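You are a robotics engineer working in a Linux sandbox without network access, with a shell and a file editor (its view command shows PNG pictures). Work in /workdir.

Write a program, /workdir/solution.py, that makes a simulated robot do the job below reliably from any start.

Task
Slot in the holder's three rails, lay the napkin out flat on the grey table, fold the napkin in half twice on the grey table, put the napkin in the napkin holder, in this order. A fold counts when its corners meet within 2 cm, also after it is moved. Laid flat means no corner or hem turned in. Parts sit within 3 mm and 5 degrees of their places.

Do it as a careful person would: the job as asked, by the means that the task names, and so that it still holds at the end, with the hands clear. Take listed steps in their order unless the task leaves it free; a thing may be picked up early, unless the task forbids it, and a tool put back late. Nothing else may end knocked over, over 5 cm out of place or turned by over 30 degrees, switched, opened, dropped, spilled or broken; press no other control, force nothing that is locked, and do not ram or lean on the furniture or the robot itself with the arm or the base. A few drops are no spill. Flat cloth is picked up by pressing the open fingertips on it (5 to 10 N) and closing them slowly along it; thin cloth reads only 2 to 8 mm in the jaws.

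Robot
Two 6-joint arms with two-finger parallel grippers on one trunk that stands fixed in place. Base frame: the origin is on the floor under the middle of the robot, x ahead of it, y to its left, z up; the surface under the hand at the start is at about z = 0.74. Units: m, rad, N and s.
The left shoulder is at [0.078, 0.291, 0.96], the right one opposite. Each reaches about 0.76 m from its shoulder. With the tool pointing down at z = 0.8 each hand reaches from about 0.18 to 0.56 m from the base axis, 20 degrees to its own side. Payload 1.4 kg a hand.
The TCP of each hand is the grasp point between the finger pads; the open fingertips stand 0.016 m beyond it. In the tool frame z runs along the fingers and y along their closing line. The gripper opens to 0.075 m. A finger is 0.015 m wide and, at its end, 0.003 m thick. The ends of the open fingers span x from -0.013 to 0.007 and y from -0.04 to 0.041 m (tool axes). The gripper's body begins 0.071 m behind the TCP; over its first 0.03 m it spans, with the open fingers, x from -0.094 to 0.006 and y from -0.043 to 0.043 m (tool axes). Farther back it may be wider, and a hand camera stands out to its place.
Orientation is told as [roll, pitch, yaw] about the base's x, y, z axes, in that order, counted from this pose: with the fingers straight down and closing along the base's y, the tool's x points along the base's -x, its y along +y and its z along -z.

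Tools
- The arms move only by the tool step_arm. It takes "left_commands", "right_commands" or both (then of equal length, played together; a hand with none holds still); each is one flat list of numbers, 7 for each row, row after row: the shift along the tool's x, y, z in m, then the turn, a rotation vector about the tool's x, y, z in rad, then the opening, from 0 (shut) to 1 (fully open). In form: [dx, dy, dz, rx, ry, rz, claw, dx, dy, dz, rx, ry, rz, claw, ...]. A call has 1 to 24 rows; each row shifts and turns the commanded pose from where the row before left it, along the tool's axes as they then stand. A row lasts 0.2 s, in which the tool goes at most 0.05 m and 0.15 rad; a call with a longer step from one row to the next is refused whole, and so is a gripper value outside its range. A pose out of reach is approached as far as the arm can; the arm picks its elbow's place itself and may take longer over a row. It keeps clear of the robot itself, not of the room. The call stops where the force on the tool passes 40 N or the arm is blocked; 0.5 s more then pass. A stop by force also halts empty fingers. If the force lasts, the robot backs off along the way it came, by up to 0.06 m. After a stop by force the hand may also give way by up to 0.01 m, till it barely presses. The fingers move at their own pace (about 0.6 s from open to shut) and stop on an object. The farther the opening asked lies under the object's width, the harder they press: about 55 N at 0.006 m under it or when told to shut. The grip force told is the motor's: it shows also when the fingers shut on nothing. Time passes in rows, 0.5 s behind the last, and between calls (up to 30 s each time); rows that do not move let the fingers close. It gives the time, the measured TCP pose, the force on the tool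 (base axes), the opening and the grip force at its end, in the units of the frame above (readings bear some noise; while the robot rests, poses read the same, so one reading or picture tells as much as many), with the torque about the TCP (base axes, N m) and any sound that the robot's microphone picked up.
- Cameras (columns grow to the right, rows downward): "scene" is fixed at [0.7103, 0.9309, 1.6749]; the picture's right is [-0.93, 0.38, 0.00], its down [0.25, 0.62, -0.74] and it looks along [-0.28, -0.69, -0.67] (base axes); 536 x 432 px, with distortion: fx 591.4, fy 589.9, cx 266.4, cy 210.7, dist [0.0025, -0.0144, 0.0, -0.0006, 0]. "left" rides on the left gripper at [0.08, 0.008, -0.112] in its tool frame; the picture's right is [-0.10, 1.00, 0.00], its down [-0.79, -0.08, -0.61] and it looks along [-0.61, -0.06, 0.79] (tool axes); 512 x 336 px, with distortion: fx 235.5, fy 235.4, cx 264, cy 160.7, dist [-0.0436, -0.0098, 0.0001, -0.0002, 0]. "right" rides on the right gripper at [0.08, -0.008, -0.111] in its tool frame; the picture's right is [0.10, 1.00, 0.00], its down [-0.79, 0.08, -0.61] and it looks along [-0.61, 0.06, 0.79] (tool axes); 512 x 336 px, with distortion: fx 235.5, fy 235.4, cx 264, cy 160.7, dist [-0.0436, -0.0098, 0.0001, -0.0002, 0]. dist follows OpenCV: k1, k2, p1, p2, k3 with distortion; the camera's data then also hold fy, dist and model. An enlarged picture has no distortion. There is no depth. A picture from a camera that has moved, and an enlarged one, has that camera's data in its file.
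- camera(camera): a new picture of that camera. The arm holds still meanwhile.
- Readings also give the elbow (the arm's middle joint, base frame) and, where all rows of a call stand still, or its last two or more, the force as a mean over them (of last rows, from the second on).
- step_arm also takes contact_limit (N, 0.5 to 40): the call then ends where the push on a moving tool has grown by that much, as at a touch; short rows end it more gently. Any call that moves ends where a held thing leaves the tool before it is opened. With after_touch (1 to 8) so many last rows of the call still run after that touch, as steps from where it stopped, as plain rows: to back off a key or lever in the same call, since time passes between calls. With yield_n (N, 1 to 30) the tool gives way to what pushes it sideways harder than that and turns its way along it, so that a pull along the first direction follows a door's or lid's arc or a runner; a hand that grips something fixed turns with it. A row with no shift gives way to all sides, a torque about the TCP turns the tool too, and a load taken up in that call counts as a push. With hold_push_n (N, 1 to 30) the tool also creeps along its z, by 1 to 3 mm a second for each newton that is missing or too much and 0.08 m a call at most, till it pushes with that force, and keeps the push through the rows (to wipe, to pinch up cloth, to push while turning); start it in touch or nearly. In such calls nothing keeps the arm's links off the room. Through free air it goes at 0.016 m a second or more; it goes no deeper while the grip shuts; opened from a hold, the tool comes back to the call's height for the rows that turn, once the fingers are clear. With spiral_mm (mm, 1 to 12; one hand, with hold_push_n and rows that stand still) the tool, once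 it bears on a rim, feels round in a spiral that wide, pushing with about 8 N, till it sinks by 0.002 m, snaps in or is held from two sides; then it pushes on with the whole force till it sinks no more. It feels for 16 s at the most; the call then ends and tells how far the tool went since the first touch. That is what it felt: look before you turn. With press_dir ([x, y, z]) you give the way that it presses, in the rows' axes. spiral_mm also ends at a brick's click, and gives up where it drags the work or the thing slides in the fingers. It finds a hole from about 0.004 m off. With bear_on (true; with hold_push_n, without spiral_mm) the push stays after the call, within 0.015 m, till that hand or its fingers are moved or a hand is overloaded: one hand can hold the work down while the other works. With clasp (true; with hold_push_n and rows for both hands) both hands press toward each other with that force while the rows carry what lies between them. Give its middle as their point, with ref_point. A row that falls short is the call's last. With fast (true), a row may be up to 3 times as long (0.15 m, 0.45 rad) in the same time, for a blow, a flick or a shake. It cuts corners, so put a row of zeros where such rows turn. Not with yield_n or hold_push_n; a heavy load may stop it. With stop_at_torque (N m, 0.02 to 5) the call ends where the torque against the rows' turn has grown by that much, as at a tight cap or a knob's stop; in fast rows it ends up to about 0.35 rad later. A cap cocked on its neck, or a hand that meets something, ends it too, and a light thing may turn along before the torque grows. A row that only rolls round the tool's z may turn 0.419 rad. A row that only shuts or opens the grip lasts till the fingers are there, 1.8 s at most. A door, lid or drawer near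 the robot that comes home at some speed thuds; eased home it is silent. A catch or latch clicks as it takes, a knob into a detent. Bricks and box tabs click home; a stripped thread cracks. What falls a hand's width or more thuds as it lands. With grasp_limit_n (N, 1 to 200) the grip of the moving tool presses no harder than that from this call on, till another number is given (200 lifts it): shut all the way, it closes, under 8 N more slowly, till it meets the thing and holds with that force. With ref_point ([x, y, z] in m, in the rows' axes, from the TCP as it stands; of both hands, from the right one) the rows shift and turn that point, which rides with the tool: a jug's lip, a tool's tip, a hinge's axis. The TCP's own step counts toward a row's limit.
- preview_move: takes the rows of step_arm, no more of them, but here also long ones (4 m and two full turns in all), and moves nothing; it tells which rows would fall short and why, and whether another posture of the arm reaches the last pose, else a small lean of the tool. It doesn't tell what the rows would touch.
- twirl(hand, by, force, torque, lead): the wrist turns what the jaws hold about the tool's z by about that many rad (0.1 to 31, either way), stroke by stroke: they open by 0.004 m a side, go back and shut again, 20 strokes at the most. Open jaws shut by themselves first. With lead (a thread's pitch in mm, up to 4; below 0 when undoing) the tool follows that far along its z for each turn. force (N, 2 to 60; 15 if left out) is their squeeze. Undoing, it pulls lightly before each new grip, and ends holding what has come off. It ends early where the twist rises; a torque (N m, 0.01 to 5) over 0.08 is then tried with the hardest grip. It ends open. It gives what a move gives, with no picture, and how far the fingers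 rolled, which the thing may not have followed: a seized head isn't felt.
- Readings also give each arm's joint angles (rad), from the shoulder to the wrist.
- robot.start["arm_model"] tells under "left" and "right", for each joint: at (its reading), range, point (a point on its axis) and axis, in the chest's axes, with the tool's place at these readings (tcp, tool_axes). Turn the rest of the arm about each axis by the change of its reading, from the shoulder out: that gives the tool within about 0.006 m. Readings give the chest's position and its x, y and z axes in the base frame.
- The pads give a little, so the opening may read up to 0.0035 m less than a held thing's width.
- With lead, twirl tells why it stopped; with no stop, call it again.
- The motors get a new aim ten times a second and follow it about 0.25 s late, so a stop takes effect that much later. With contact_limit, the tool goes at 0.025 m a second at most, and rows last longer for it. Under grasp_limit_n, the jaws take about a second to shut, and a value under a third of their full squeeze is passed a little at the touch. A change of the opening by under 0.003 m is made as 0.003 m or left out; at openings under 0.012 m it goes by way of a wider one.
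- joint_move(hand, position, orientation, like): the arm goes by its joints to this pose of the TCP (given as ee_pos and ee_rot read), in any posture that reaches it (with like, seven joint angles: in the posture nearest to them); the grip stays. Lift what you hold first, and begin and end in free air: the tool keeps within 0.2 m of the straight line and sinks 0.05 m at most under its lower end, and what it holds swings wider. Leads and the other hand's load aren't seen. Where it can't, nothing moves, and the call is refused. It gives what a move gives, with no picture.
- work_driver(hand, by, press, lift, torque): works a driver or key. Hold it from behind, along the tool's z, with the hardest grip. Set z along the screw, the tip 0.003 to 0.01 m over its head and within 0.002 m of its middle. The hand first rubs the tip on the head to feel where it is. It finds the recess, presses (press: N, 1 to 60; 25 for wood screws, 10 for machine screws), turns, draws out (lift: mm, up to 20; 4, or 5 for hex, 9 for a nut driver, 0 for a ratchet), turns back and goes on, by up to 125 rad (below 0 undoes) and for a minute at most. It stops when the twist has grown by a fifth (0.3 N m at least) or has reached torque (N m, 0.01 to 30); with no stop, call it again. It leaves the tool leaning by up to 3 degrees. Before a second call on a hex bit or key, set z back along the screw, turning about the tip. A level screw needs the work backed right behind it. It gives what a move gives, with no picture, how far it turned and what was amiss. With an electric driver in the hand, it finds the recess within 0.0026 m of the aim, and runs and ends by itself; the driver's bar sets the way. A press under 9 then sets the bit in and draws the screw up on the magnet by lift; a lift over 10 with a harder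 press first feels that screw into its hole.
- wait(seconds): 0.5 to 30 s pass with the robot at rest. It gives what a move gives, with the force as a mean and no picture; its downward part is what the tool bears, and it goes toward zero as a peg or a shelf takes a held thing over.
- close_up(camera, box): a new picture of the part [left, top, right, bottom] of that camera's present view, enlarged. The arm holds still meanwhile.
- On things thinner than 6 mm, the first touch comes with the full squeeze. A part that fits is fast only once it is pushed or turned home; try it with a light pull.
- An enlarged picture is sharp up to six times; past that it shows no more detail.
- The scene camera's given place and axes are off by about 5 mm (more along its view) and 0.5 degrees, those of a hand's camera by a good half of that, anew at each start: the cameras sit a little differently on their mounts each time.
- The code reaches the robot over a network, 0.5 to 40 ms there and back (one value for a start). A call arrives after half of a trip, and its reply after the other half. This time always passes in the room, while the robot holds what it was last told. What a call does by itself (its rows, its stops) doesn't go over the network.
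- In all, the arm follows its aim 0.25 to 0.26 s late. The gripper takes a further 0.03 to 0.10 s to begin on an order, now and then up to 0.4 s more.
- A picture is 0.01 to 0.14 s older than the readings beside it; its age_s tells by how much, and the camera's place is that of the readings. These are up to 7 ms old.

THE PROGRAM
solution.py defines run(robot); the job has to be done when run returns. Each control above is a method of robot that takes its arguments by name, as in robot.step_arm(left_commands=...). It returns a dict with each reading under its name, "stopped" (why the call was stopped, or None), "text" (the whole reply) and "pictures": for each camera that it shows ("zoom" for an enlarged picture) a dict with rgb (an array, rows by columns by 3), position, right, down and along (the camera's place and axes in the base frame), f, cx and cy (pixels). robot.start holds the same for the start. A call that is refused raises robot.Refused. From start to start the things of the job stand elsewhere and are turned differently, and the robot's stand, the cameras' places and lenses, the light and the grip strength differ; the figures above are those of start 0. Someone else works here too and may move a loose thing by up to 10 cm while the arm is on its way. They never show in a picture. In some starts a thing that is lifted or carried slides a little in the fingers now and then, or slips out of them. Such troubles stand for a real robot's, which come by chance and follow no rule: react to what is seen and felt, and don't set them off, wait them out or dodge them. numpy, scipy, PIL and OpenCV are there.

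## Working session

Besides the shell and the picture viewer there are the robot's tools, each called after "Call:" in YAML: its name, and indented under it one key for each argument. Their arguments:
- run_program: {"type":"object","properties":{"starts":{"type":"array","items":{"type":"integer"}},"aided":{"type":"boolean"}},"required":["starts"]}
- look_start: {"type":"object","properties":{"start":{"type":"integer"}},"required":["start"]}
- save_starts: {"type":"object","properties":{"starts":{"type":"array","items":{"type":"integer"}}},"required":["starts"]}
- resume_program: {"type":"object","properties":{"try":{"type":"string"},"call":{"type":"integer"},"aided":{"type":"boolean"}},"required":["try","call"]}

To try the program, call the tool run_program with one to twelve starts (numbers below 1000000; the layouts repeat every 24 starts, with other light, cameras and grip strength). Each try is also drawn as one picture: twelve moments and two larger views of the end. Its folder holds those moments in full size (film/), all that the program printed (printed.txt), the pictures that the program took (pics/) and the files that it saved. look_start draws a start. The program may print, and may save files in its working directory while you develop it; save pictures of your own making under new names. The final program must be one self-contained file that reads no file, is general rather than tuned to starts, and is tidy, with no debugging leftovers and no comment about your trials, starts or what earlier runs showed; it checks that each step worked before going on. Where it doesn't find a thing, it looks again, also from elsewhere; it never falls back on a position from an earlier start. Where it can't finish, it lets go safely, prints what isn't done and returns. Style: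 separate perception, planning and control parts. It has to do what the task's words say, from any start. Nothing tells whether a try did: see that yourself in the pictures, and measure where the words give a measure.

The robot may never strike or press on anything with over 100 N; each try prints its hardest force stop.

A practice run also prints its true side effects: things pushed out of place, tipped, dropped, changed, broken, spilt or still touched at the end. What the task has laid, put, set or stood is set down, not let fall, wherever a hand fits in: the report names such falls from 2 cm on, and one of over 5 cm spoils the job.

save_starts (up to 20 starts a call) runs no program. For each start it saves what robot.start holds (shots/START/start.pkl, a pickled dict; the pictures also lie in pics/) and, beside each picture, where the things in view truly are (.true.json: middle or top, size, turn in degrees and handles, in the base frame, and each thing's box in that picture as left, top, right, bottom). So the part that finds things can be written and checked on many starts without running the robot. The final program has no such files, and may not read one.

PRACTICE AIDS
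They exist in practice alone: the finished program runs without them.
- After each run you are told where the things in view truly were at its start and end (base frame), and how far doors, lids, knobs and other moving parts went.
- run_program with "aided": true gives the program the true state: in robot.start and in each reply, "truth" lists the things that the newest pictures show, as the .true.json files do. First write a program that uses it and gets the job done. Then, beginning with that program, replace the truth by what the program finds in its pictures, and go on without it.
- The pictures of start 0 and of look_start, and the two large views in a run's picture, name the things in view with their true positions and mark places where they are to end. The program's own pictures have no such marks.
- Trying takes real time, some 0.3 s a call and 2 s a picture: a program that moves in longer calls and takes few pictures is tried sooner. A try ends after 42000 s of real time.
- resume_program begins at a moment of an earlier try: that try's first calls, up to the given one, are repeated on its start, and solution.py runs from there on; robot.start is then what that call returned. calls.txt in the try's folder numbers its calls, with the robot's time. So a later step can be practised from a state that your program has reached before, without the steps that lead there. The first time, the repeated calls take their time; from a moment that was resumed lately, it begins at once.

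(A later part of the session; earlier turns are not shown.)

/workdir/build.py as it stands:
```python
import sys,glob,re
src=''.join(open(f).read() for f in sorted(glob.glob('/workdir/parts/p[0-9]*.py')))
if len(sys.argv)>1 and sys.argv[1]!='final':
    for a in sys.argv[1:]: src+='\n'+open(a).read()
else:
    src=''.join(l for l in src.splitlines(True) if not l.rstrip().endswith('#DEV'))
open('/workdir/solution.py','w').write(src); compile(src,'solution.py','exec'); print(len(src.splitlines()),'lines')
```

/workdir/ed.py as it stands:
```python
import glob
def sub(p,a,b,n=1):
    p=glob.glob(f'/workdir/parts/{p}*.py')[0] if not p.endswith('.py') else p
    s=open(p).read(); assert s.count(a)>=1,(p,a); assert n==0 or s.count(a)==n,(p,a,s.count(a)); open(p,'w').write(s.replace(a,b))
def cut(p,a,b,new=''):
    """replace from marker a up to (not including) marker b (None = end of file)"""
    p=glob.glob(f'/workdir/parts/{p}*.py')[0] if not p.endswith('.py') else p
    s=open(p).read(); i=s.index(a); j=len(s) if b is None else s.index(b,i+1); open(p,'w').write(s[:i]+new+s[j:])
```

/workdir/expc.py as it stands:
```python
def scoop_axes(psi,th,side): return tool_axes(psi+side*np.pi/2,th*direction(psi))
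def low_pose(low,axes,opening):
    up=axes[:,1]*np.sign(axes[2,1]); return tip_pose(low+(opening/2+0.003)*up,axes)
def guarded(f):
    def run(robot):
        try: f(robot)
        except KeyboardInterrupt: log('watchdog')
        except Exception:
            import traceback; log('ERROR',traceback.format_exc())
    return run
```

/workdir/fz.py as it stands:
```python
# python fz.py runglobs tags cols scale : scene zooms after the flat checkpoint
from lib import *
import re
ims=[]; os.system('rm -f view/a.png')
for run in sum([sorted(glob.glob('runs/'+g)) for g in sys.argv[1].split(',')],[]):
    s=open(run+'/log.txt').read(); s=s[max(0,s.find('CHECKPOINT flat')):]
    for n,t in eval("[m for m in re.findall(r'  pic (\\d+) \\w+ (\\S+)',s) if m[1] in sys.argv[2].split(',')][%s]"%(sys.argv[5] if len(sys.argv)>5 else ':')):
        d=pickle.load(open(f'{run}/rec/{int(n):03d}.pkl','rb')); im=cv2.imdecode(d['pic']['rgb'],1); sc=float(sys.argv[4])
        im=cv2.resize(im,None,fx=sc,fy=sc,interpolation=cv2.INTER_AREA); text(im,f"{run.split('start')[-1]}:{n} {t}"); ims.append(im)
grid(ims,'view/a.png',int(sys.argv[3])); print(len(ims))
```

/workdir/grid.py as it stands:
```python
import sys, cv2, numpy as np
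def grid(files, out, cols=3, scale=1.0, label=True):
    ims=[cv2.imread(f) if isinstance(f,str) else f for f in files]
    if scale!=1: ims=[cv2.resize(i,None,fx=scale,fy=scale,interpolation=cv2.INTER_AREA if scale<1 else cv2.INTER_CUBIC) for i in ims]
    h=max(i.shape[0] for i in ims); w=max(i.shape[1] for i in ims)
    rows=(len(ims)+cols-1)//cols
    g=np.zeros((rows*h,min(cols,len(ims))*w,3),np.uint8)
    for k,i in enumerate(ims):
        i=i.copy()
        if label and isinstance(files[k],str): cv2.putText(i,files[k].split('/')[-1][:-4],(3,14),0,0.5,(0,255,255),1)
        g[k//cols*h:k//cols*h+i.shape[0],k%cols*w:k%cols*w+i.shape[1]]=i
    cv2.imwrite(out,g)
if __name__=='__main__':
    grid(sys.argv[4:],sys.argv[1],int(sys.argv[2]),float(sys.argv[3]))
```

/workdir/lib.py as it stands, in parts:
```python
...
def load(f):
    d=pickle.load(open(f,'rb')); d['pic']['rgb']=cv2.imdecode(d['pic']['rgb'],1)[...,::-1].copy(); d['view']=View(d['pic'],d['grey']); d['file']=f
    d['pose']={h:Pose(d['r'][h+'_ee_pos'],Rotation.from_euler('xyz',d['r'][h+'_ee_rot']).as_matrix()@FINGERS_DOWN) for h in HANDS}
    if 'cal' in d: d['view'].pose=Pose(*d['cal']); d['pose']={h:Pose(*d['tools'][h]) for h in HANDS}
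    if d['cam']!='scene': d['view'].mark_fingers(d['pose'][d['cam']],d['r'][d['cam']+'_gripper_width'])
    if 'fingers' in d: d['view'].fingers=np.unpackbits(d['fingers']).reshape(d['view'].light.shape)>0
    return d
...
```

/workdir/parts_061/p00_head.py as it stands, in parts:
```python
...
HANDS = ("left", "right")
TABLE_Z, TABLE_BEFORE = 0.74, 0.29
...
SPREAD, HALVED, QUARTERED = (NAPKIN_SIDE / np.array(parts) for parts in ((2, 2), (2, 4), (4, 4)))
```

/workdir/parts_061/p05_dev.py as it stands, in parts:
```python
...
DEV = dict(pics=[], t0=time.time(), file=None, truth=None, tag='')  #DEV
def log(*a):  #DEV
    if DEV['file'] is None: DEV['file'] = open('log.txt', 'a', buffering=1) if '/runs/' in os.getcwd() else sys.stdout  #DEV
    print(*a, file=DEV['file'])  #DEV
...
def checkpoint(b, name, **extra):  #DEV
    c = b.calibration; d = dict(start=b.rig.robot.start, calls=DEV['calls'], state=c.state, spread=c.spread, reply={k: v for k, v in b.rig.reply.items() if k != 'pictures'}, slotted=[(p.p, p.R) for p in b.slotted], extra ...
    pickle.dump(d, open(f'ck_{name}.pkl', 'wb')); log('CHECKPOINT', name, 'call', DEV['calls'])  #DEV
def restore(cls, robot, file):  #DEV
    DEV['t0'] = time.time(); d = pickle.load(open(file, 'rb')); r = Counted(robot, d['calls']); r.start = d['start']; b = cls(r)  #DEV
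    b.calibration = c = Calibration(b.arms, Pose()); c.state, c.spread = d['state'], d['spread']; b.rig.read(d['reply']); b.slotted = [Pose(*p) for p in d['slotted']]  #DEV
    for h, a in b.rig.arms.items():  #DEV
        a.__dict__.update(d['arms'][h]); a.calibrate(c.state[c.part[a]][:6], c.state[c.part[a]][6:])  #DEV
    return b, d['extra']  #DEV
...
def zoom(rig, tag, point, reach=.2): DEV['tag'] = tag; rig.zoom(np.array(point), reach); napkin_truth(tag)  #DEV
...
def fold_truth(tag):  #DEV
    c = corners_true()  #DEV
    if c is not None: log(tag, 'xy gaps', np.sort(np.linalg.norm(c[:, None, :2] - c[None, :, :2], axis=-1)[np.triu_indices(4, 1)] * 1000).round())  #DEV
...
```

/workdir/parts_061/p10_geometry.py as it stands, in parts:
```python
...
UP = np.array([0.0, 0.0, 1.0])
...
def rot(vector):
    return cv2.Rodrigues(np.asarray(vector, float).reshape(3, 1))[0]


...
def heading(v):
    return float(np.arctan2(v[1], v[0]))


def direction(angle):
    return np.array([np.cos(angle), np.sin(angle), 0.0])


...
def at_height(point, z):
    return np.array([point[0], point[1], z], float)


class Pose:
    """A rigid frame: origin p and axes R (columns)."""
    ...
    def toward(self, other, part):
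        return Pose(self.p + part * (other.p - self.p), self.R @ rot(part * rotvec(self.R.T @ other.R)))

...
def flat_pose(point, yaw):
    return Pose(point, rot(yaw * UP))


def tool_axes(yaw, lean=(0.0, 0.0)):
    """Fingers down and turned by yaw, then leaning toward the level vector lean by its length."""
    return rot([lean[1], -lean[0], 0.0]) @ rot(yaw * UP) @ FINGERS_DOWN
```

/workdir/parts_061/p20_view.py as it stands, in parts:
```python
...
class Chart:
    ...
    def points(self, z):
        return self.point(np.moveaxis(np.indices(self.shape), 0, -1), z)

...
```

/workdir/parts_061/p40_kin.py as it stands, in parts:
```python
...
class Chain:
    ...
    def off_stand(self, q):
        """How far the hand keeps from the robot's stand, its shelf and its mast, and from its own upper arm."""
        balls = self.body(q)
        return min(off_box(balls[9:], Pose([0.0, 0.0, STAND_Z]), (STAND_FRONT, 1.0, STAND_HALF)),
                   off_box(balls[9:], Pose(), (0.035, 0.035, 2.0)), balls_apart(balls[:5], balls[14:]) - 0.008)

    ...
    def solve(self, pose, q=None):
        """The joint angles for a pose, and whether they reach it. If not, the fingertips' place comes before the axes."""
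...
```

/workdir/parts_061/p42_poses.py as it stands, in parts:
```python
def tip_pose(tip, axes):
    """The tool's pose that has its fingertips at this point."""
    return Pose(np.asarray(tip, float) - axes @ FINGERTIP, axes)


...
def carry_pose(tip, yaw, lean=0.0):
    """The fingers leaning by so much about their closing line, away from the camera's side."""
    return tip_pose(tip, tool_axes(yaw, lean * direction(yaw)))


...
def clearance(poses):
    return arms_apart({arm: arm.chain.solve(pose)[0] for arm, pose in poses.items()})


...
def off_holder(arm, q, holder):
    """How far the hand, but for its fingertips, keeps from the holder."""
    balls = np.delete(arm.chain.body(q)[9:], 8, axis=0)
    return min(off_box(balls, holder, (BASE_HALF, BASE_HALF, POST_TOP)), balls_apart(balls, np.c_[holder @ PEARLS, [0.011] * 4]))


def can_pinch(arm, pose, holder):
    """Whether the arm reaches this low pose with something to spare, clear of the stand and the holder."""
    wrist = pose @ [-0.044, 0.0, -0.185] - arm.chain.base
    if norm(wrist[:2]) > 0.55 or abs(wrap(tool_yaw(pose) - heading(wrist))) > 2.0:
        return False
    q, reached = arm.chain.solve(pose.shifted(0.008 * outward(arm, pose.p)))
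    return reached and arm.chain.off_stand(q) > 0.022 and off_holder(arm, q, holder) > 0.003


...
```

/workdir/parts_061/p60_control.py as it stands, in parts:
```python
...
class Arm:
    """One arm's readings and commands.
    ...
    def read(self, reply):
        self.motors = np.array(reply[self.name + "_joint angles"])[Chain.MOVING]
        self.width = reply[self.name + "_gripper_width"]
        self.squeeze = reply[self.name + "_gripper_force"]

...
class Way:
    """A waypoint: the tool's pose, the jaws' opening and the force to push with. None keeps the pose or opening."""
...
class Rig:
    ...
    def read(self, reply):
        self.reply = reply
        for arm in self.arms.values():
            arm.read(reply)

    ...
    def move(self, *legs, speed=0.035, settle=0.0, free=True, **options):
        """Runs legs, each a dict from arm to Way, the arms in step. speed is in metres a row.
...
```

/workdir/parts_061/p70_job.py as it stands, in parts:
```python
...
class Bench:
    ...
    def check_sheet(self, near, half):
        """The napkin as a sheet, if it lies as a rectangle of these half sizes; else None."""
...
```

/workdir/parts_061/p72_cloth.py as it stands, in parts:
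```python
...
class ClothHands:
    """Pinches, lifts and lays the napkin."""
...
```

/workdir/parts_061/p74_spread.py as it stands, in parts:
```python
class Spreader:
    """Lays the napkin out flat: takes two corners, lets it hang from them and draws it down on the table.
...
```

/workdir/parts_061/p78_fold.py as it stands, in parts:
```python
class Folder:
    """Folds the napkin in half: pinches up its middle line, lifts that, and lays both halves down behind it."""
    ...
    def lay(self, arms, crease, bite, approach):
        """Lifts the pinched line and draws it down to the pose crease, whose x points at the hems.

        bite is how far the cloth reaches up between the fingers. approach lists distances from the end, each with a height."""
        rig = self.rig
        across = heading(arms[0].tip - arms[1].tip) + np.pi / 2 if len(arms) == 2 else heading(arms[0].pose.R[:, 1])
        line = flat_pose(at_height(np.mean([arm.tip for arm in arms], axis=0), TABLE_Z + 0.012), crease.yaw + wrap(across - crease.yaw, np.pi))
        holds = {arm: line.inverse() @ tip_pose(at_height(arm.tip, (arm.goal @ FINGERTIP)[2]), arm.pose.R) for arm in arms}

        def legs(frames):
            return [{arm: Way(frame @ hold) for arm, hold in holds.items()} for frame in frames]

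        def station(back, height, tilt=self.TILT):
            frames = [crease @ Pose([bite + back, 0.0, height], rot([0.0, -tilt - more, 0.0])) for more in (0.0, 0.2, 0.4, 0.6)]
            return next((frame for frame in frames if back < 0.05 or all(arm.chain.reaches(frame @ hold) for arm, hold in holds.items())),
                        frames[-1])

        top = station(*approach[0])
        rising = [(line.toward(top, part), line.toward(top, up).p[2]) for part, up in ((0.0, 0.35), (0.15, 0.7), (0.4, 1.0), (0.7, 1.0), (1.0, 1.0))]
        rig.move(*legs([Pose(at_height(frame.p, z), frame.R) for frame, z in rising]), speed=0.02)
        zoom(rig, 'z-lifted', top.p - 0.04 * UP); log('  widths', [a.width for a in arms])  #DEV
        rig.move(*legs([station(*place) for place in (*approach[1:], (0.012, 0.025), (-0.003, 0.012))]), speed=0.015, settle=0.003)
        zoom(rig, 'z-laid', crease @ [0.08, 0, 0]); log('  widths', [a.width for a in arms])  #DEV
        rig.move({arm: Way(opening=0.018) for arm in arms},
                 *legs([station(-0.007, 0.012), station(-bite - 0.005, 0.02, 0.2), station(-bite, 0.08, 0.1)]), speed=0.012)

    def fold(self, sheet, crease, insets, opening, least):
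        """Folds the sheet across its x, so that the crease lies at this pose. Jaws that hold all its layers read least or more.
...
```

```bash
cd /workdir; cat parts/p44* | sed -n 95,170p; cat parts/p32*; cat t41.py lib.py tl.sh; ls runs/061_start114/ runs/061_start117 runs/061_start123| grep -v round
```

```text
        spare = norm(two.point - one.point) - NAPKIN_SIDE
        if spare > -0.18:
            cost = share * (47 * hem_side(napkin, one, two)[1] + 36 * max(0.0, -spare)) + 66 * np.clip(spare - 0.01, 0.0, 0.1)
            pairs.append((cost + tip_cost(one, shun) + tip_cost(two, shun) + 3 * share * unit(two.point - one.point)[1], one, two))
    return sorted(pairs, key=lambda pair: pair[0])


def choose_grips(napkin, hems, arms, holder, opening):
    """The cost of the likeliest of these hems that the hands reach, and a grip for each hand on it. None if they reach none."""
    best = (np.inf, None)
    for cost, one, two in hems[:12]:
        line, outer = unit(two.point - one.point), hem_side(napkin, one, two)[0]
        if cost > best[0] or line[1] > -0.1:
            continue
        grips = [Grip(arm, corner, unit(arm.side * line + 0.35 * outer * (corner.flaw < 2.6)), opening) for arm, corner in zip(arms, (one, two))]
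        for lean in (0.0, 0.3, 0.6):
            if not all(grip.plan(napkin.mask, holder, lean) for grip in grips):
                break
            if clearance({grip.arm: grip.pose for grip in grips}) > 0.035:
                best = min(best, (cost + sum(2 * max(0.0, grip.cost - 0.4) for grip in grips), grips), key=lambda pair: pair[0])
                break
    return best


def bring_within_reach(napkin, one, two, holder):
    """The motion of the napkin on the table that sets these two tips abreast before the hands, beside the holder."""
    turn = Pose().turned(np.clip(wrap(np.pi / 2 - heading(one.point - two.point)), -0.8, 0.8) * UP, napkin.centre)
    tips, points = turn @ np.array([one.point, two.point]), turn @ napkin.points
    ahead = max(np.clip(tips[:, 0].mean(), 0.32, 0.47) - tips[:, 0].mean(), holder.p[0] - TABLE_BEFORE - 0.03 - points[:, 0].min())
    aside = min(-0.06 - tips[:, 1].mean(), holder.p[1] - BASE_HALF - 0.03 - points[:, 1].max())
    return turn.shifted([ahead, aside, 0.0])


def plan_slide(arms, spots, motion, holder):
    """An arm, and its poses that take one of these spots along with a motion. None if no arm can."""
    for spot in spots:
        frames = [Pose(spot).toward(motion @ Pose(spot), part) for part in (0.0, 0.33, 0.67, 1.0)]
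        for arm in sorted(arms, key=lambda arm: norm(frames[1].p + frames[2].p - 2 * arm.chain.base)):
            for turn in (0.0, 0.5, -0.5, 1.0, -1.0, 1.5, -1.5):
                yaw = heading(outward(arm, frames[1].p)) - motion.yaw / 2 + turn
                poses = [pinch_pose(arm, frame.p, yaw + frame.yaw, 0.0, holder)[0] for frame in frames]
                if None not in poses:
                    return arm, poses
    return None


def trails_near(grips, napkin):
    """Whether the napkin lies on the robot's side of the hands, once these stand abreast."""
    return np.cross(grips[1].point - grips[0].point, napkin.centre - grips[0].point)[2] < 0


def choose_tow(napkin, arms, holder, opening, shun):
    """A grip for one hand, on the likeliest corner that it reaches, in a list that is empty if there is none."""
    for corner in sorted(grip_choices(napkin), key=lambda corner: tip_cost(corner, shun)):
        for arm in sorted(arms, key=lambda arm: norm((corner.point - arm.chain.base)[:2])):
            grip = Grip(arm, corner, outward(arm, corner.point), opening)
            if grip.plan(napkin.mask, holder):
                return [grip]
    return []


def plan_line(points, holder):
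    """Poses for both hands, the left one first, that pinch up one ridge between their points. None if there are none.

    On a long ridge both cameras stand outside. On a short one the hands stand one behind the other and lean apart."""
    (left, one), (right, two) = points.items()
    yaws = {left: heading(two - one), right: heading(one - two) if norm(two - one) > 0.2 else heading(two - one)}
    choices = []
    for arm, point in points.items():
        poses = [(abs(lean), carry_pose(point, yaws[arm], lean)) for lean in np.arange(-5, 8) * 0.1]
        choices.append([(cost, pose, arm.chain.solve(pose)[0]) for cost, pose in poses if can_pinch(arm, pose, holder)])
    pairs = sorted(((a, b) for a in choices[0] for b in choices[1]), key=lambda pair: pair[0][0] ** 2 + 2 * pair[1][0] ** 2)
    return next(({left: a[1], right: b[1]} for gap in (0.042, 0.03, 0.02) for a, b in pairs
                 if arms_apart({left: a[2], right: b[2]}) > gap), None)


class Sheet:
    """The napkin lying as a rectangle: frame is its middle, half its half sizes."""

    RIM = np.array([point for s in np.linspace(-1, 1, 12, endpoint=False) for point in ((s, -1), (1, s), (-s, 1), (-1, -s))])

    def __init__(self, frame, half):
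        self.frame, self.half = frame, np.array(half, float)

    @classmethod
    def around(cls, napkin, half):
        """The rectangle of these half sizes, the longer one first, that covers the napkin best."""
        box = cv2.boxPoints(cv2.minAreaRect(napkin.points[:, :2].astype(np.float32)))
        longer = max(box[1] - box[0], box[2] - box[1], key=norm)
        period = np.pi / 2 if half[0] == half[1] else np.pi
        return cls(flat_pose(at_height(box.mean(axis=0), TABLE_Z), wrap(heading(longer), period)), half)

    def at(self, u, v):
        """The point at these parts of the half sizes."""
        return self.frame @ [u * self.half[0], v * self.half[1], 0.0]

    def outline_in(self, sight):
        local = self.frame.inverse() @ TABLE_CHART.points(TABLE_Z)
        points, seen = sight.outline((np.abs(local[..., :2]) < self.half + 0.02).all(axis=-1))
        return points[seen]

    def fitted(self, points, give=0.004):
        """The rectangle that fits outline points best. Its half sizes may give by about so much."""
        sheet = self
        for scale in (0.02, 0.01, 0.005, 0.003, 0.003):
            local = (sheet.frame.inverse() @ points)[:, :2]
            axis = (np.abs(local) - sheet.half).argmax(axis=1)
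            normal = np.eye(2)[axis] * np.sign(local)
            errors = (local * normal).sum(axis=1) - sheet.half[axis]
            slopes = np.c_[normal, local[:, 0] * normal[:, 1] - local[:, 1] * normal[:, 0], np.abs(normal)]
            weights = 1 / (1 + (errors / scale) ** 2) / 0.01 ** 2
            firm = 1 / np.square([0.03, 0.03, 0.3, give, give])
            step = np.linalg.solve(slopes.T @ (weights[:, None] * slopes) + np.diag(firm),
                                   slopes.T @ (weights * errors) + firm * np.r_[0, 0, 0, self.half - sheet.half])
            sheet = Sheet(sheet.frame @ flat_pose([step[0], step[1], 0.0], step[2]), sheet.half + step[3:])
        return sheet

    def faults(self, sight, points):
        """How far the cloth's outline strays from each point of the rim; nan where the picture doesn't show."""
        rim = np.array([self.at(u, v) for u, v in self.RIM])
        shown = ndimage.map_coordinates(ndimage.binary_erosion(sight.known, iterations=6), TABLE_CHART.index(rim).T, order=0)
        if len(points) == 0:
            return np.full(len(rim), np.nan)
        gaps = np.linalg.norm(rim[:, None, :2] - points[None, :, :2], axis=-1).min(axis=1)
        return np.where(shown, gaps, np.nan)


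def measure_sheet(sight, half, keep_out):
    """The cloth in a picture as a rectangle of about these half sizes, and its rim's faults. None if there is none."""
    napkin = Napkin([sight], keep_out)
    guess = Sheet.around(napkin, half) if napkin.found else None
    points = [] if guess is None else guess.outline_in(sight)
    if len(points) < 150:
        return None
    sheet = guess.fitted(points)
    return sheet, sheet.faults(sight, points)
from lib import *
st=pickle.load(open(glob.glob('shots/*/start.pkl')[0],'rb'))
L,R=[Arm(h,st) for h in HANDS]
def P(tip,yaw,lean,tilt): return tip_pose(tip,rot(-tilt*direction(yaw))@tool_axes(yaw,lean*direction(yaw)))
def ok(a,p):
    q,r=a.chain.solve(p); return r and a.chain.off_stand(q)>.015
for x0,yc,al in ((.255,-.055,0),(.255,-.055,-.2),(.24,-.055,0),(.255,-.1,0)):
  print('x0,yc,al',x0,yc,al)
  d=direction(al); n=direction(al+np.pi/2); o=np.array([x0,yc,.74])
  for a,u in ((L,.018),(R,.312)):
    for lean in (-.3,0,.3,.5,.7):
        pin=[int(ok(a,P([.41,y+a.side*.147,.74],-np.pi/2,lean,0))) for y in (-.125,-.227)]
        end=[t for t in (0,.2,.35,.5,.7) if ok(a,P(o+u*d-.02*n+.012*UP,al,lean,t))]
        top=[t for t in (0,.2,.35,.5,.7,.9,1.1) if ok(a,P(o+u*d-.24*n+.178*UP,al,lean,t))]
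        print('  ',a.name,lean,pin,'end',end,'top',top)
  for ll in (-.3,0,.3):
    print('   gap',ll,[round(clearance({L:P(o+.018*d-b*n+h*UP,al,ll,tl),R:P(o+.312*d-b*n+h*UP,al,.6,tr)}),3) for b,h,tl,tr in ((.02,.012,.5,.35),(.13,.12,.5,.5),(.24,.178,.7,.5))])
import glob,pickle,json,sys,time,os
src=''.join(open(f).read() for f in sorted(glob.glob('/workdir/parts/p[0-9]*.py')))
exec(compile(src,'all_parts','exec'))
from grid import grid
np.set_printoptions(precision=4, suppress=True, linewidth=170)
def big(v,s=1): return cv2.resize(v.rgb[...,::-1].copy(),None,fx=s,fy=s,interpolation=cv2.INTER_CUBIC)
def dots(im,P,col,s=1,r=1):
    for p in np.reshape(P,(-1,2)): cv2.circle(im,tuple((((p+.5)*s-.5)*16).astype(int)),int(r*16),col,-1,cv2.LINE_AA,4)
def text(im,t,y=14): cv2.putText(im,t,(3,y),0,0.5,(0,0,0),3); cv2.putText(im,t,(3,y),0,0.5,(0,255,255),1)
def load(f):
    d=pickle.load(open(f,'rb')); d['pic']['rgb']=cv2.imdecode(d['pic']['rgb'],1)[...,::-1].copy(); d['view']=View(d['pic'],d['grey']); d['file']=f
    d['pose']={h:Pose(d['r'][h+'_ee_pos'],Rotation.from_euler('xyz',d['r'][h+'_ee_rot']).as_matrix()@FINGERS_DOWN) for h in HANDS}
    if 'cal' in d: d['view'].pose=Pose(*d['cal']); d['pose']={h:Pose(*d['tools'][h]) for h in HANDS}
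    if d['cam']!='scene': d['view'].mark_fingers(d['pose'][d['cam']],d['r'][d['cam']+'_gripper_width'])
    if 'fingers' in d: d['view'].fingers=np.unpackbits(d['fingers']).reshape(d['view'].light.shape)>0
    return d
def recs(run): return [load(f) for f in sorted(glob.glob(f'/workdir/runs/{run}/rec/*.pkl'))]
def shot(k):
    return pickle.load(open(f'/workdir/shots/{k}/start.pkl','rb')), json.load(open(f'/workdir/shots/{k}/pics/000_scene.true.json'))['things']
cut -c1-260 runs/$1/log.txt | grep -v '  pic' | sed 's/real=[0-9]* //; s/lag=\[[^]]*\]//; s/rot=\[[^]]*\]//; s/F=\[[^]]*\]//; s/  */ /g'
runs/061_start114/:
calls.txt
ck_cal.pkl
ck_flat_238.pkl
ck_fold1_276.pkl
ck_fold2_347.pkl
ck_rails.pkl
film
film.png
log.txt
pics
printed.txt
rec
solution.py

runs/061_start117:
calls.txt
ck_cal.pkl
ck_flat_417.pkl
ck_fold1_465.pkl
ck_rails.pkl
film
film.png
log.txt
pics
printed.txt
rec
solution.py

runs/061_start123:
calls.txt
ck_cal.pkl
ck_flat_246.pkl
ck_fold1_278.pkl
ck_fold2_320.pkl
ck_rails.pkl
film
film.png
log.txt
pics
printed.txt
rec
solution.py
```

```bash
cd /workdir && cat > t42.py <<'E'
from lib import *
exec(open('expc.py').read())
st=pickle.load(open(glob.glob('shots/*/start.pkl')[0],'rb'))
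L,R=[Arm(h,st) for h in HANDS]
def P(tip,yaw,lean,tilt): return tip_pose(tip,rot(tilt*direction(yaw))@tool_axes(yaw,lean*direction(yaw)))
def ok(a,p,H=None):
    q,r=a.chain.solve(p); return r and a.chain.off_stand(q)>.015 and (H is None or off_holder(a,q,H)>0)
for Hx,Hy,x0,ya,al in ((.54,.205,.26,0,-.785),(.54,.205,.26,0.02,-.55),(.49,.105,.25,-.06,-.785),(.49,.105,.25,-.04,-.55),(.44,.155,.25,-.03,-.55),(.54,.305,.26,.07,-.55)):
  H=flat_pose([Hx,Hy,.74],0)
  u=direction(al); v=direction(al+np.pi/2); C=np.array([x0,ya-.165*v[1],.74]); A=C+.165*v
  print('H',Hx,Hy,'al',al,'C',C[:2],'A',A[:2])
  for a,s in ((L,.018),(R,.312)):
    for lean in (-.2,0,.2,.4,.6):
        pin=int(can_pinch(a,P([.41 if Hy>.2 or Hx>.5 else .385,min(Hy-.167,.04)-.165+a.side*.147,.74],-np.pi/2,lean,0),H))
        end=[t for t in (-.2,0,.2,.35,.5,.7) if ok(a,P(C+s*u+.02*v+.012*UP,al,lean,t))]
        top=[t for t in (0,.2,.35,.5,.7,.9,1.1) if ok(a,P(C+s*u+.28*v+.178*UP,al,lean,t))]
        print('  ',a.name,lean,pin,'end',end,'top',top)
  for ll in (0,.3):
    print('   gap',ll,[round(clearance({L:P(C+.018*u+b*v+h*UP,al,ll,tl),R:P(C+.312*u+b*v+h*UP,al,.3,tr)}),3) for b,h,tl,tr in ((.02,.012,.2,.5),(.13,.12,.5,.5),(.28,.178,.5,.7))])
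  for rel in (.6,.785):
    psi=al-rel; print('   scoop',rel,[(side,[th for th in (.7,.8,.9,1.,1.1) if ok(L,low_pose(A+.04*direction(al-.785),scoop_axes(psi,th,side),.045),H) and ok(L,low_pose(A-.015*direction(al-.785),scoop_axes(psi,th,side),.045),H)]) for side in (1,-1)])
  d=direction(al-.785)
  for yaw,lean in ((al-.785+np.pi,.6),(al-.785+np.pi,.3),(al-.785,-.5)):
    p=carry_pose(A+.1*d,yaw,lean); print('   spout',round(yaw,2),lean,can_pinch(R,p,H),round(clearance({R:p,L:low_pose(A+.04*d,scoop_axes(al-.7,.9,1),.045)}),3))
E
python t42.py
```

```text
H 0.54 0.205 al -0.785 C [ 0.26   -0.1167] A [0.3766 0.    ]
   left -0.2 1 end [] top []
   left 0 1 end [-0.2, 0, 0.2] top [0.7, 0.9, 1.1]
   left 0.2 1 end [-0.2, 0, 0.2] top [0, 0.2, 0.35, 0.5, 0.7, 0.9, 1.1]
   left 0.4 1 end [-0.2] top [0, 0.2, 0.35, 0.5, 0.7, 0.9, 1.1]
   left 0.6 1 end [] top [0, 0.2, 0.35, 0.5, 0.7, 0.9, 1.1]
   right -0.2 1 end [0, 0.2, 0.35, 0.5, 0.7] top [1.1]
   right 0 1 end [-0.2, 0, 0.2, 0.35, 0.5, 0.7] top [0.9, 1.1]
   right 0.2 1 end [-0.2, 0, 0.2, 0.35, 0.5, 0.7] top [0.7, 0.9, 1.1]
   right 0.4 1 end [-0.2, 0, 0.2, 0.35, 0.5, 0.7] top [0.7, 0.9, 1.1]
   right 0.6 1 end [-0.2, 0, 0.2, 0.35, 0.5, 0.7] top [0.5, 0.7, 0.9, 1.1]
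   gap 0 [0.056, 0.058, 0.057]
   gap 0.3 [0.09, 0.092, 0.09]
   scoop 0.6 [(1, []), (-1, [])]
   scoop 0.785 [(1, [0.7]), (-1, [])]
   spout 1.57 0.6 True 0.03
   spout 1.57 0.3 True 0.021
   spout -1.57 -0.5 True 0.028
H 0.54 0.205 al -0.55 C [ 0.26   -0.1207] A [0.3462 0.02  ]
   left -0.2 1 end [] top []
   left 0 1 end [-0.2, 0] top [0, 0.2, 0.35, 0.5, 0.7]
   left 0.2 1 end [-0.2, 0] top [0, 0.2, 0.35, 0.5, 0.7, 0.9, 1.1]
   left 0.4 1 end [] top [0, 0.2, 0.35, 0.5, 0.7, 0.9, 1.1]
   left 0.6 1 end [] top [0, 0.2, 0.35, 0.5, 0.7, 0.9, 1.1]
   right -0.2 1 end [0.2, 0.35, 0.5, 0.7] top []
   right 0 1 end [0, 0.2, 0.35, 0.5, 0.7] top [1.1]
   right 0.2 1 end [-0.2, 0, 0.2, 0.35, 0.5, 0.7] top [0.9, 1.1]
   right 0.4 1 end [-0.2, 0, 0.2, 0.35, 0.5, 0.7] top [0.7, 0.9, 1.1]
   right 0.6 1 end [-0.2, 0, 0.2, 0.35, 0.5, 0.7] top [0.7, 0.9, 1.1]
   gap 0 [0.057, 0.065, 0.053]
   gap 0.3 [0.09, 0.092, 0.089]
   scoop 0.6 [(1, [0.7, 0.8, 0.9, 1.0, 1.1]), (-1, [0.7, 0.8, 0.9, 1.0])]
   scoop 0.785 [(1, [0.7, 0.8]), (-1, [])]
   spout 1.81 0.6 True 0.03
   spout 1.81 0.3 True 0.021
   spout -1.33 -0.5 True 0.028
H 0.49 0.105 al -0.785 C [ 0.25   -0.1767] A [ 0.3666 -0.06  ]
   left -0.2 0 end [] top []
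   left 0 0 end [] top []
   left 0.2 1 end [-0.2, 0] top [0.2, 0.35, 0.5, 0.7, 0.9, 1.1]
   left 0.4 1 end [-0.2] top [0, 0.2, 0.35, 0.5, 0.7, 0.9, 1.1]
   left 0.6 1 end [] top [0, 0.2, 0.35, 0.5, 0.7, 0.9, 1.1]
   right -0.2 1 end [0, 0.2, 0.35, 0.5, 0.7] top [1.1]
   right 0 1 end [-0.2, 0, 0.2, 0.35, 0.5, 0.7] top [0.9, 1.1]
   right 0.2 1 end [-0.2, 0, 0.2, 0.35, 0.5, 0.7] top [0.7, 0.9, 1.1]
   right 0.4 1 end [-0.2, 0, 0.2, 0.35, 0.5, 0.7] top [0.5, 0.7, 0.9, 1.1]
   right 0.6 1 end [-0.2, 0, 0.2, 0.35, 0.5, 0.7] top [0.35, 0.5, 0.7, 0.9, 1.1]
   gap 0 [0.077, 0.082, 0.073]
   gap 0.3 [0.09, 0.092, 0.09]
   scoop 0.6 [(1, []), (-1, [])]
   scoop 0.785 [(1, []), (-1, [])]
   spout 1.57 0.6 True 0.03
   spout 1.57 0.3 True 0.021
   spout -1.57 -0.5 True 0.028
H 0.49 0.105 al -0.55 C [ 0.25   -0.1807] A [ 0.3362 -0.04  ]
   left -0.2 0 end [] top []
   left 0 0 end [-0.2] top []
   left 0.2 1 end [-0.2] top [0, 0.2, 0.35, 0.5, 0.7, 0.9]
   left 0.4 1 end [] top [0, 0.2, 0.35, 0.5, 0.7, 0.9, 1.1]
   left 0.6 1 end [] top [0, 0.2, 0.35, 0.5, 0.7, 0.9, 1.1]
   right -0.2 1 end [0.2, 0.35, 0.5, 0.7] top []
   right 0 1 end [-0.2, 0, 0.2, 0.35, 0.5, 0.7] top [1.1]
   right 0.2 1 end [-0.2, 0, 0.2, 0.35, 0.5, 0.7] top [0.7, 0.9, 1.1]
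   right 0.4 1 end [-0.2, 0, 0.2, 0.35, 0.5, 0.7] top [0.7, 0.9, 1.1]
   right 0.6 1 end [-0.2, 0, 0.2, 0.35, 0.5, 0.7] top [0.35, 0.5, 0.7, 0.9, 1.1]
   gap 0 [0.076, 0.074, 0.065]
   gap 0.3 [0.087, 0.082, 0.09]
   scoop 0.6 [(1, [0.7, 0.8, 0.9]), (-1, [0.7, 0.8, 0.9, 1.0])]
   scoop 0.785 [(1, [0.8, 0.9]), (-1, [0.7, 0.8, 0.9, 1.0, 1.1])]
   spout 1.81 0.6 True 0.03
   spout 1.81 0.3 True 0.021
   spout -1.33 -0.5 True 0.028
H 0.44 0.155 al -0.55 C [ 0.25   -0.1707] A [ 0.3362 -0.03  ]
   left -0.2 0 end [] top []
   left 0 1 end [-0.2] top [0]
   left 0.2 1 end [-0.2] top [0, 0.2, 0.35, 0.5, 0.7, 0.9]
   left 0.4 1 end [] top [0, 0.2, 0.35, 0.5, 0.7, 0.9, 1.1]
   left 0.6 1 end [] top [0, 0.2, 0.35, 0.5, 0.7, 0.9, 1.1]
   right -0.2 1 end [0.2, 0.35, 0.5, 0.7] top []
   right 0 1 end [-0.2, 0, 0.2, 0.35, 0.5, 0.7] top [1.1]
   right 0.2 1 end [-0.2, 0, 0.2, 0.35, 0.5, 0.7] top [0.7, 0.9, 1.1]
   right 0.4 1 end [-0.2, 0, 0.2, 0.35, 0.5, 0.7] top [0.7, 0.9, 1.1]
   right 0.6 1 end [-0.2, 0, 0.2, 0.35, 0.5, 0.7] top [0.5, 0.7, 0.9, 1.1]
   gap 0 [0.072, 0.075, 0.062]
   gap 0.3 [0.09, 0.085, 0.09]
   scoop 0.6 [(1, []), (-1, [0.7])]
   scoop 0.785 [(1, []), (-1, [])]
   spout 1.81 0.6 True 0.03
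   spout 1.81 0.3 True 0.021
   spout -1.33 -0.5 True 0.028
H 0.54 0.305 al -0.55 C [ 0.26   -0.0707] A [0.3462 0.07  ]
   left -0.2 1 end [-0.2, 0] top []
   left 0 1 end [-0.2, 0, 0.2, 0.35] top [0, 0.2, 0.35, 0.5, 0.7, 0.9, 1.1]
   left 0.2 1 end [-0.2, 0] top [0, 0.2, 0.35, 0.5, 0.7, 0.9, 1.1]
   left 0.4 1 end [] top [0, 0.2, 0.35, 0.5, 0.7, 0.9, 1.1]
   left 0.6 0 end [] top [0, 0.2, 0.35, 0.5, 0.7, 0.9, 1.1]
   right -0.2 1 end [0.2, 0.35, 0.5, 0.7] top []
   right 0 1 end [0, 0.2, 0.35, 0.5, 0.7] top [1.1]
   right 0.2 1 end [-0.2, 0, 0.2, 0.35, 0.5, 0.7] top [0.9, 1.1]
   right 0.4 1 end [-0.2, 0, 0.2, 0.35, 0.5, 0.7] top [0.9, 1.1]
   right 0.6 1 end [-0.2, 0, 0.2, 0.35, 0.5, 0.7] top [0.7, 0.9, 1.1]
   gap 0 [0.056, 0.056, 0.052]
   gap 0.3 [0.09, 0.092, 0.087]
   scoop 0.6 [(1, [0.7, 0.8, 0.9, 1.0, 1.1]), (-1, [0.9, 1.0])]
   scoop 0.785 [(1, [0.7, 0.8, 0.9, 1.0]), (-1, [])]
   spout 1.81 0.6 True 0.03
   spout 1.81 0.3 True 0.021
   spout -1.33 -0.5 True 0.028
```

```bash
cd /workdir && cat > e1.py <<'E'
from ed import *
cut('p78',"        def legs(frames):","        zoom(rig, 'z-laid'",'''        def station(back, height, tilt=self.TILT):
            """Each hand tilts toward the hems as near to tilt as it can."""
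            tilts = sorted(np.arange(-3, 12) * 0.1, key=lambda other: abs(other - tilt))
            poses = {arm: [crease @ Pose([bite + back, 0.0, height], rot([0.0, -each, 0.0])) @ hold for each in tilts] for arm, hold in holds.items()}
            return {arm: Way(next((pose for pose in poses[arm] if can_hold(arm, pose)), poses[arm][0])) for arm in arms}

        top = station(*approach[0])
        rig.move(*[{arm: Way(arching(line @ hold, top[arm].pose, part, up)) for arm, hold in holds.items()}
                   for part, up in ((0.0, 0.35), (0.15, 0.7), (0.4, 1.0), (0.7, 1.0), (1.0, 1.0))], speed=0.02)
        zoom(rig, 'z-lifted', crease @ [0.25, 0, 0.13]); log('  widths', [a.width for a in arms])  #DEV
        rig.move(*[station(*place) for place in (*approach[1:], (0.012, 0.025), (-0.003, 0.012))], speed=0.015, settle=0.003)
''')
sub('p78',"""                 *legs([station(-0.007, 0.012), station(-bite - 0.005, 0.02, 0.2), station(-bite, 0.08, 0.1)]), speed=0.012)""",
"""                 station(-0.007, 0.012), station(-bite - 0.005, 0.02, 0.2), station(-bite, 0.08, 0.1), speed=0.012)""")
sub('p42','def can_pinch(','''def can_hold(arm, pose):
    """Whether the arm reaches this pose clear of the stand."""
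    q, reached = arm.chain.solve(pose)
    return reached and arm.chain.off_stand(q) > 0.018


def arching(begin, end, part, up):
    """The pose that has gone part of the way from one pose to another, and up of the way in height."""
    pose = begin.toward(end, part)
    return Pose(at_height(pose.p, begin.toward(end, up).p[2]), pose.R)


def can_pinch(''')
E
python e1.py; cat > exp.py <<'E'
def plan_line(points, holder):
    (left, one), (right, two) = points.items(); yaw=heading(two-one)
    return {left: carry_pose(one,yaw,.2), right: carry_pose(two,yaw,.3)}
@guarded
def run(robot):
    b,extra=restore(Bench,robot,'/workdir/runs/061_start114/ck_flat_238.pkl'); DEV['limit']=600; DEV['judge']=lambda *a: True
    f=Folder(b); sheet=b.check_sheet(Spreader(b).middle,SPREAD)
    al=-.6; crease=flat_pose(np.array([.28,-.125,TABLE_Z])+.165*direction(al),al+np.pi/2)
    log(f.fold(sheet,crease,(.018,.018),.056,ClothHands.HOLDS))
    sheet=b.check_sheet(crease@[.082,0,0],HALVED); fold_truth('FOLD1'); checkpoint(b,'half',sheet=(sheet.frame.p,sheet.frame.R))
E
python build.py expc.py exp.py && grep -n "z-laid" -B3 -A4 parts/p78*
```

```text
2484 lines
64-                   for part, up in ((0.0, 0.35), (0.15, 0.7), (0.4, 1.0), (0.7, 1.0), (1.0, 1.0))], speed=0.02)
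65-        zoom(rig, 'z-lifted', crease @ [0.25, 0, 0.13]); log('  widths', [a.width for a in arms])  #DEV
66-        rig.move(*[station(*place) for place in (*approach[1:], (0.012, 0.025), (-0.003, 0.012))], speed=0.015, settle=0.003)
67:        zoom(rig, 'z-laid', crease @ [0.08, 0, 0]); log('  widths', [a.width for a in arms])  #DEV
68-        rig.move({arm: Way(opening=0.018) for arm in arms},
69-                 station(-0.007, 0.012), station(-bite - 0.005, 0.02, 0.2), station(-bite, 0.08, 0.1), speed=0.012)
70-
71-    def fold(self, sheet, crease, insets, opening, least):
```

Call:
resume_program:
  try: "061_start114"
  call: 238
  aided: true

```text
start 114: the program ran to its end; ended at 381 s after 34 calls; force stops 0; side effects: none; picture: runs/064_start114/film.png
truly, at the start (base frame, m): rhinestone rail middle [0.264, 0.147, 0.752], turned 85.0 degrees; rhinestone rail middle [0.327, 0.24, 0.752], turned 79.0 degrees; rhinestone rail middle [0.381, 0.214, 0.752], turned -87.0 degrees; napkin middle [0.458, -0.144, 0.755], its own corners [[0.508, -0.11, 0.741], [0.546, -0.179, 0.751], [0.445, -0.303, 0.741], [0.383, -0.041, 0.741]], 37% lying open; grey table top [0.595, -0.07, 0.74], turned -90.0 degrees; napkin holder top [0.54, 0.205, 0.748], turned -90.0 degrees; napkin holder middle [0.54, 0.205, 0.766], turned -90.0 degrees; little drawer middle [0.344, 0.455, 0.755], turned -90.0 degrees; little drawer middle [0.499, 0.415, 0.755], turned -90.0 degrees; little drawer middle [0.344, 0.58, 0.755], turned -90.0 degrees; chest top middle [0.505, 0.558, 0.755], turned -90.0 degrees
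truly, at the end (base frame, m): rhinestone rail middle [0.539, 0.091, 0.76], turned -180.0 degrees; rhinestone rail middle [0.538, 0.321, 0.76], turned -180.0 degrees; rhinestone rail middle [0.654, 0.206, 0.76], turned -90.0 degrees; napkin middle [0.467, -0.137, 0.741], its own corners [[0.36, 0.02, 0.741], [0.642, -0.161, 0.741], [0.653, -0.172, 0.742], [0.384, 0.023, 0.741]], 52% lying open; grey table top [0.595, -0.07, 0.74], turned -90.0 degrees; napkin holder top [0.54, 0.206, 0.748], turned -90.0 degrees; little drawer middle [0.344, 0.455, 0.755], turned -90.0 degrees; little drawer middle [0.344, 0.58, 0.755], turned -90.0 degrees; little drawer middle [0.499, 0.415, 0.755], turned -90.0 degrees; red tape gun middle [0.449, -0.576, 0.769], turned 10.0 degrees; chest top middle [0.505, 0.558, 0.755], turned -90.0 degrees; napkin holder middle [0.54, 0.206, 0.766], turned -90.0 degrees; brown carton left bottom flap middle [0.358, -0.765, 0.748], turned to 0.0 degrees (shut 90.0, open 0.0); chest base middle [0.495, 0.73, 0.812], turned -90.0 degrees; brown carton left wall middle [0.445, -0.765, 0.748], turned to 2.0 degrees (shut 90.0, open 0.0); brown carton front bottom flap middle [0.354, -0.79, 0.742], turned to 0.0 degrees (shut 90.0, open 0.0)
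truly, parts that move: brown carton left wall turns from 90 (shut) to 0 (open) degrees: 2 at the start, 2 to 2 on the way, 2 at the end; brown carton left bottom flap turns from 90 (shut) to 0 (open) degrees: 0 at the start, 0 to 0 on the way, 0 at the end; brown carton front bottom flap turns from 90 (shut) to 0 (open) degrees: 0 at the start, 0 to 0 on the way, 0 at the end
```

```bash
cd /workdir; sh tl.sh 064_start114 | grep -v '^ t=' ; python fz.py 064_start114 z- 3 0.9
```

```text
 cal chi 0.0 err [0. 0. 0.]
 cal chi 0.0 err [0. 0. 0.]
NAPKIN check1 open 0.99 top 0.748 [[267, 48, 741], [256, -288, 741], [590, -295, 741], [601, 30, 742]] sides [334. 336. 334. 325.]
SHEET [ 422. -123.] -0.04 [330. 332.] corners [4. 4. 2. 2.] rim [5. 4. 4. 4. 3.] unseen 0
 over left 314 [ 5.1 -4.2 0. ] 0.015 [332. 332.]
 corner left -1 0.13 132 [ 0. -4.5 0. ]
 corner left 1 0.13 133 [ 6.8 -7.8 0. ]
 over right 331 [ 2.8 -5.6 0. ] 0.012 [328. 332.]
 corner right -1 0.13 120 [ 2.1 -5.2 0. ]
 corner right 1 0.13 119 [ 7.5 -3.9 0. ]
FOLD {'left': [0.43, 0.019, 0.74, -1.61, 0.2], 'right': [0.421, -0.275, 0.74, -1.61, 0.3]}
 slips {'left': np.float64(1.7), 'right': np.float64(-3.0)}
 slips {'left': np.float64(0.5), 'right': np.float64(0.7)}
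 pressed left [-0.8 -0.4 -0.5] tilt -0.1
 pressed right [-0.7 -0.1 -0.1] tilt -0.1
 widths {'left': 0.002, 'right': 0.0017} 0.056
NAPKIN z-pinched open 0.85 top 0.771 [[311, 64, 741], [276, -267, 741], [568, -300, 741], [582, 33, 742]] sides [273. 333. 294. 333.]
NAPKIN z-lifted open 0.15 top 0.932 [[409, 89, 790], [702, -65, 766], [725, -62, 777], [439, 108, 773]] sides [ 39. 332. 26. 333.]
 widths [0.002, 0.0017]
NAPKIN z-laid open 0.51 top 0.767 [[360, 21, 741], [642, -161, 741], [653, -172, 742], [384, 23, 741]] sides [ 24. 336. 16. 332.]
 widths [0.002, 0.0017]
True
NAPKIN check2 open 0.52 top 0.758 [[360, 20, 741], [642, -161, 741], [653, -172, 742], [384, 23, 741]] sides [ 24. 335. 16. 332.]
SHEET [ 466. -135.] -0.62 [340. 164.] corners [ 2. 1. 3. 13.] rim [6. 5. 5. 4. 4.] unseen 0
FOLD1 xy gaps [ 16. 24. 317. 332. 335. 350.]
CHECKPOINT half call 272Traceback (most recent call last):
  File "/workdir/fz.py", line 10, in <module>
    grid(ims,'view/a.png',int(sys.argv[3])); print(len(ims))
    ~~~~^^^^^^^^^^^^^^^^^^^^^^^^^^^^^^^^^^^
  File "/workdir/grid.py", line 5, in grid
    h=max(i.shape[0] for i in ims); w=max(i.shape[1] for i in ims)
ValueError: max() iterable argument is empty
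```

View /workdir/view/a.png

```text
The path /workdir/view/a.png does not exist. Please provide a valid path.
```

```bash
cd /workdir && cat sv.py; python sv.py 064_start114 scene z- 3 1.0
```

```text
# python sv.py run cam tagprefix cols scale [crop l,t,r,b] [slice]
from lib import *
import re
ims=[]; os.system('rm -f view/a.png')
for run in sum([sorted(glob.glob('runs/'+g)) for g in sys.argv[1].split(',')],[]):
  for cam in sys.argv[2].split(','):
    L=[m for m in re.findall(r'  pic (\d+) (\w+) (\S+)',open(run+'/log.txt').read()) if m[1]==cam and any(m[2].startswith(t) for t in sys.argv[3].split(','))]
    for n,c,t in eval('L[%s]'%(sys.argv[7] if len(sys.argv)>7 else ':')):
        d=pickle.load(open(f'{run}/rec/{int(n):03d}.pkl','rb')); im=cv2.imdecode(d['pic']['rgb'],1); sc=float(sys.argv[5])
        if c=='scene': im=cv2.resize(im,(512,412))[38:374]
        if len(sys.argv)>6 and sys.argv[6]!='-': l,t0,r,bm=eval(sys.argv[6]); im=im[t0:bm,l:r]
        im=cv2.resize(im,None,fx=sc,fy=sc,interpolation=cv2.INTER_AREA if sc<1 else cv2.INTER_CUBIC); text(im,f"{run.split('start')[-1]}:{n} {t}"); ims.append(im)
grid(ims,'view/a.png',int(sys.argv[4])); print(len(ims))
5
```

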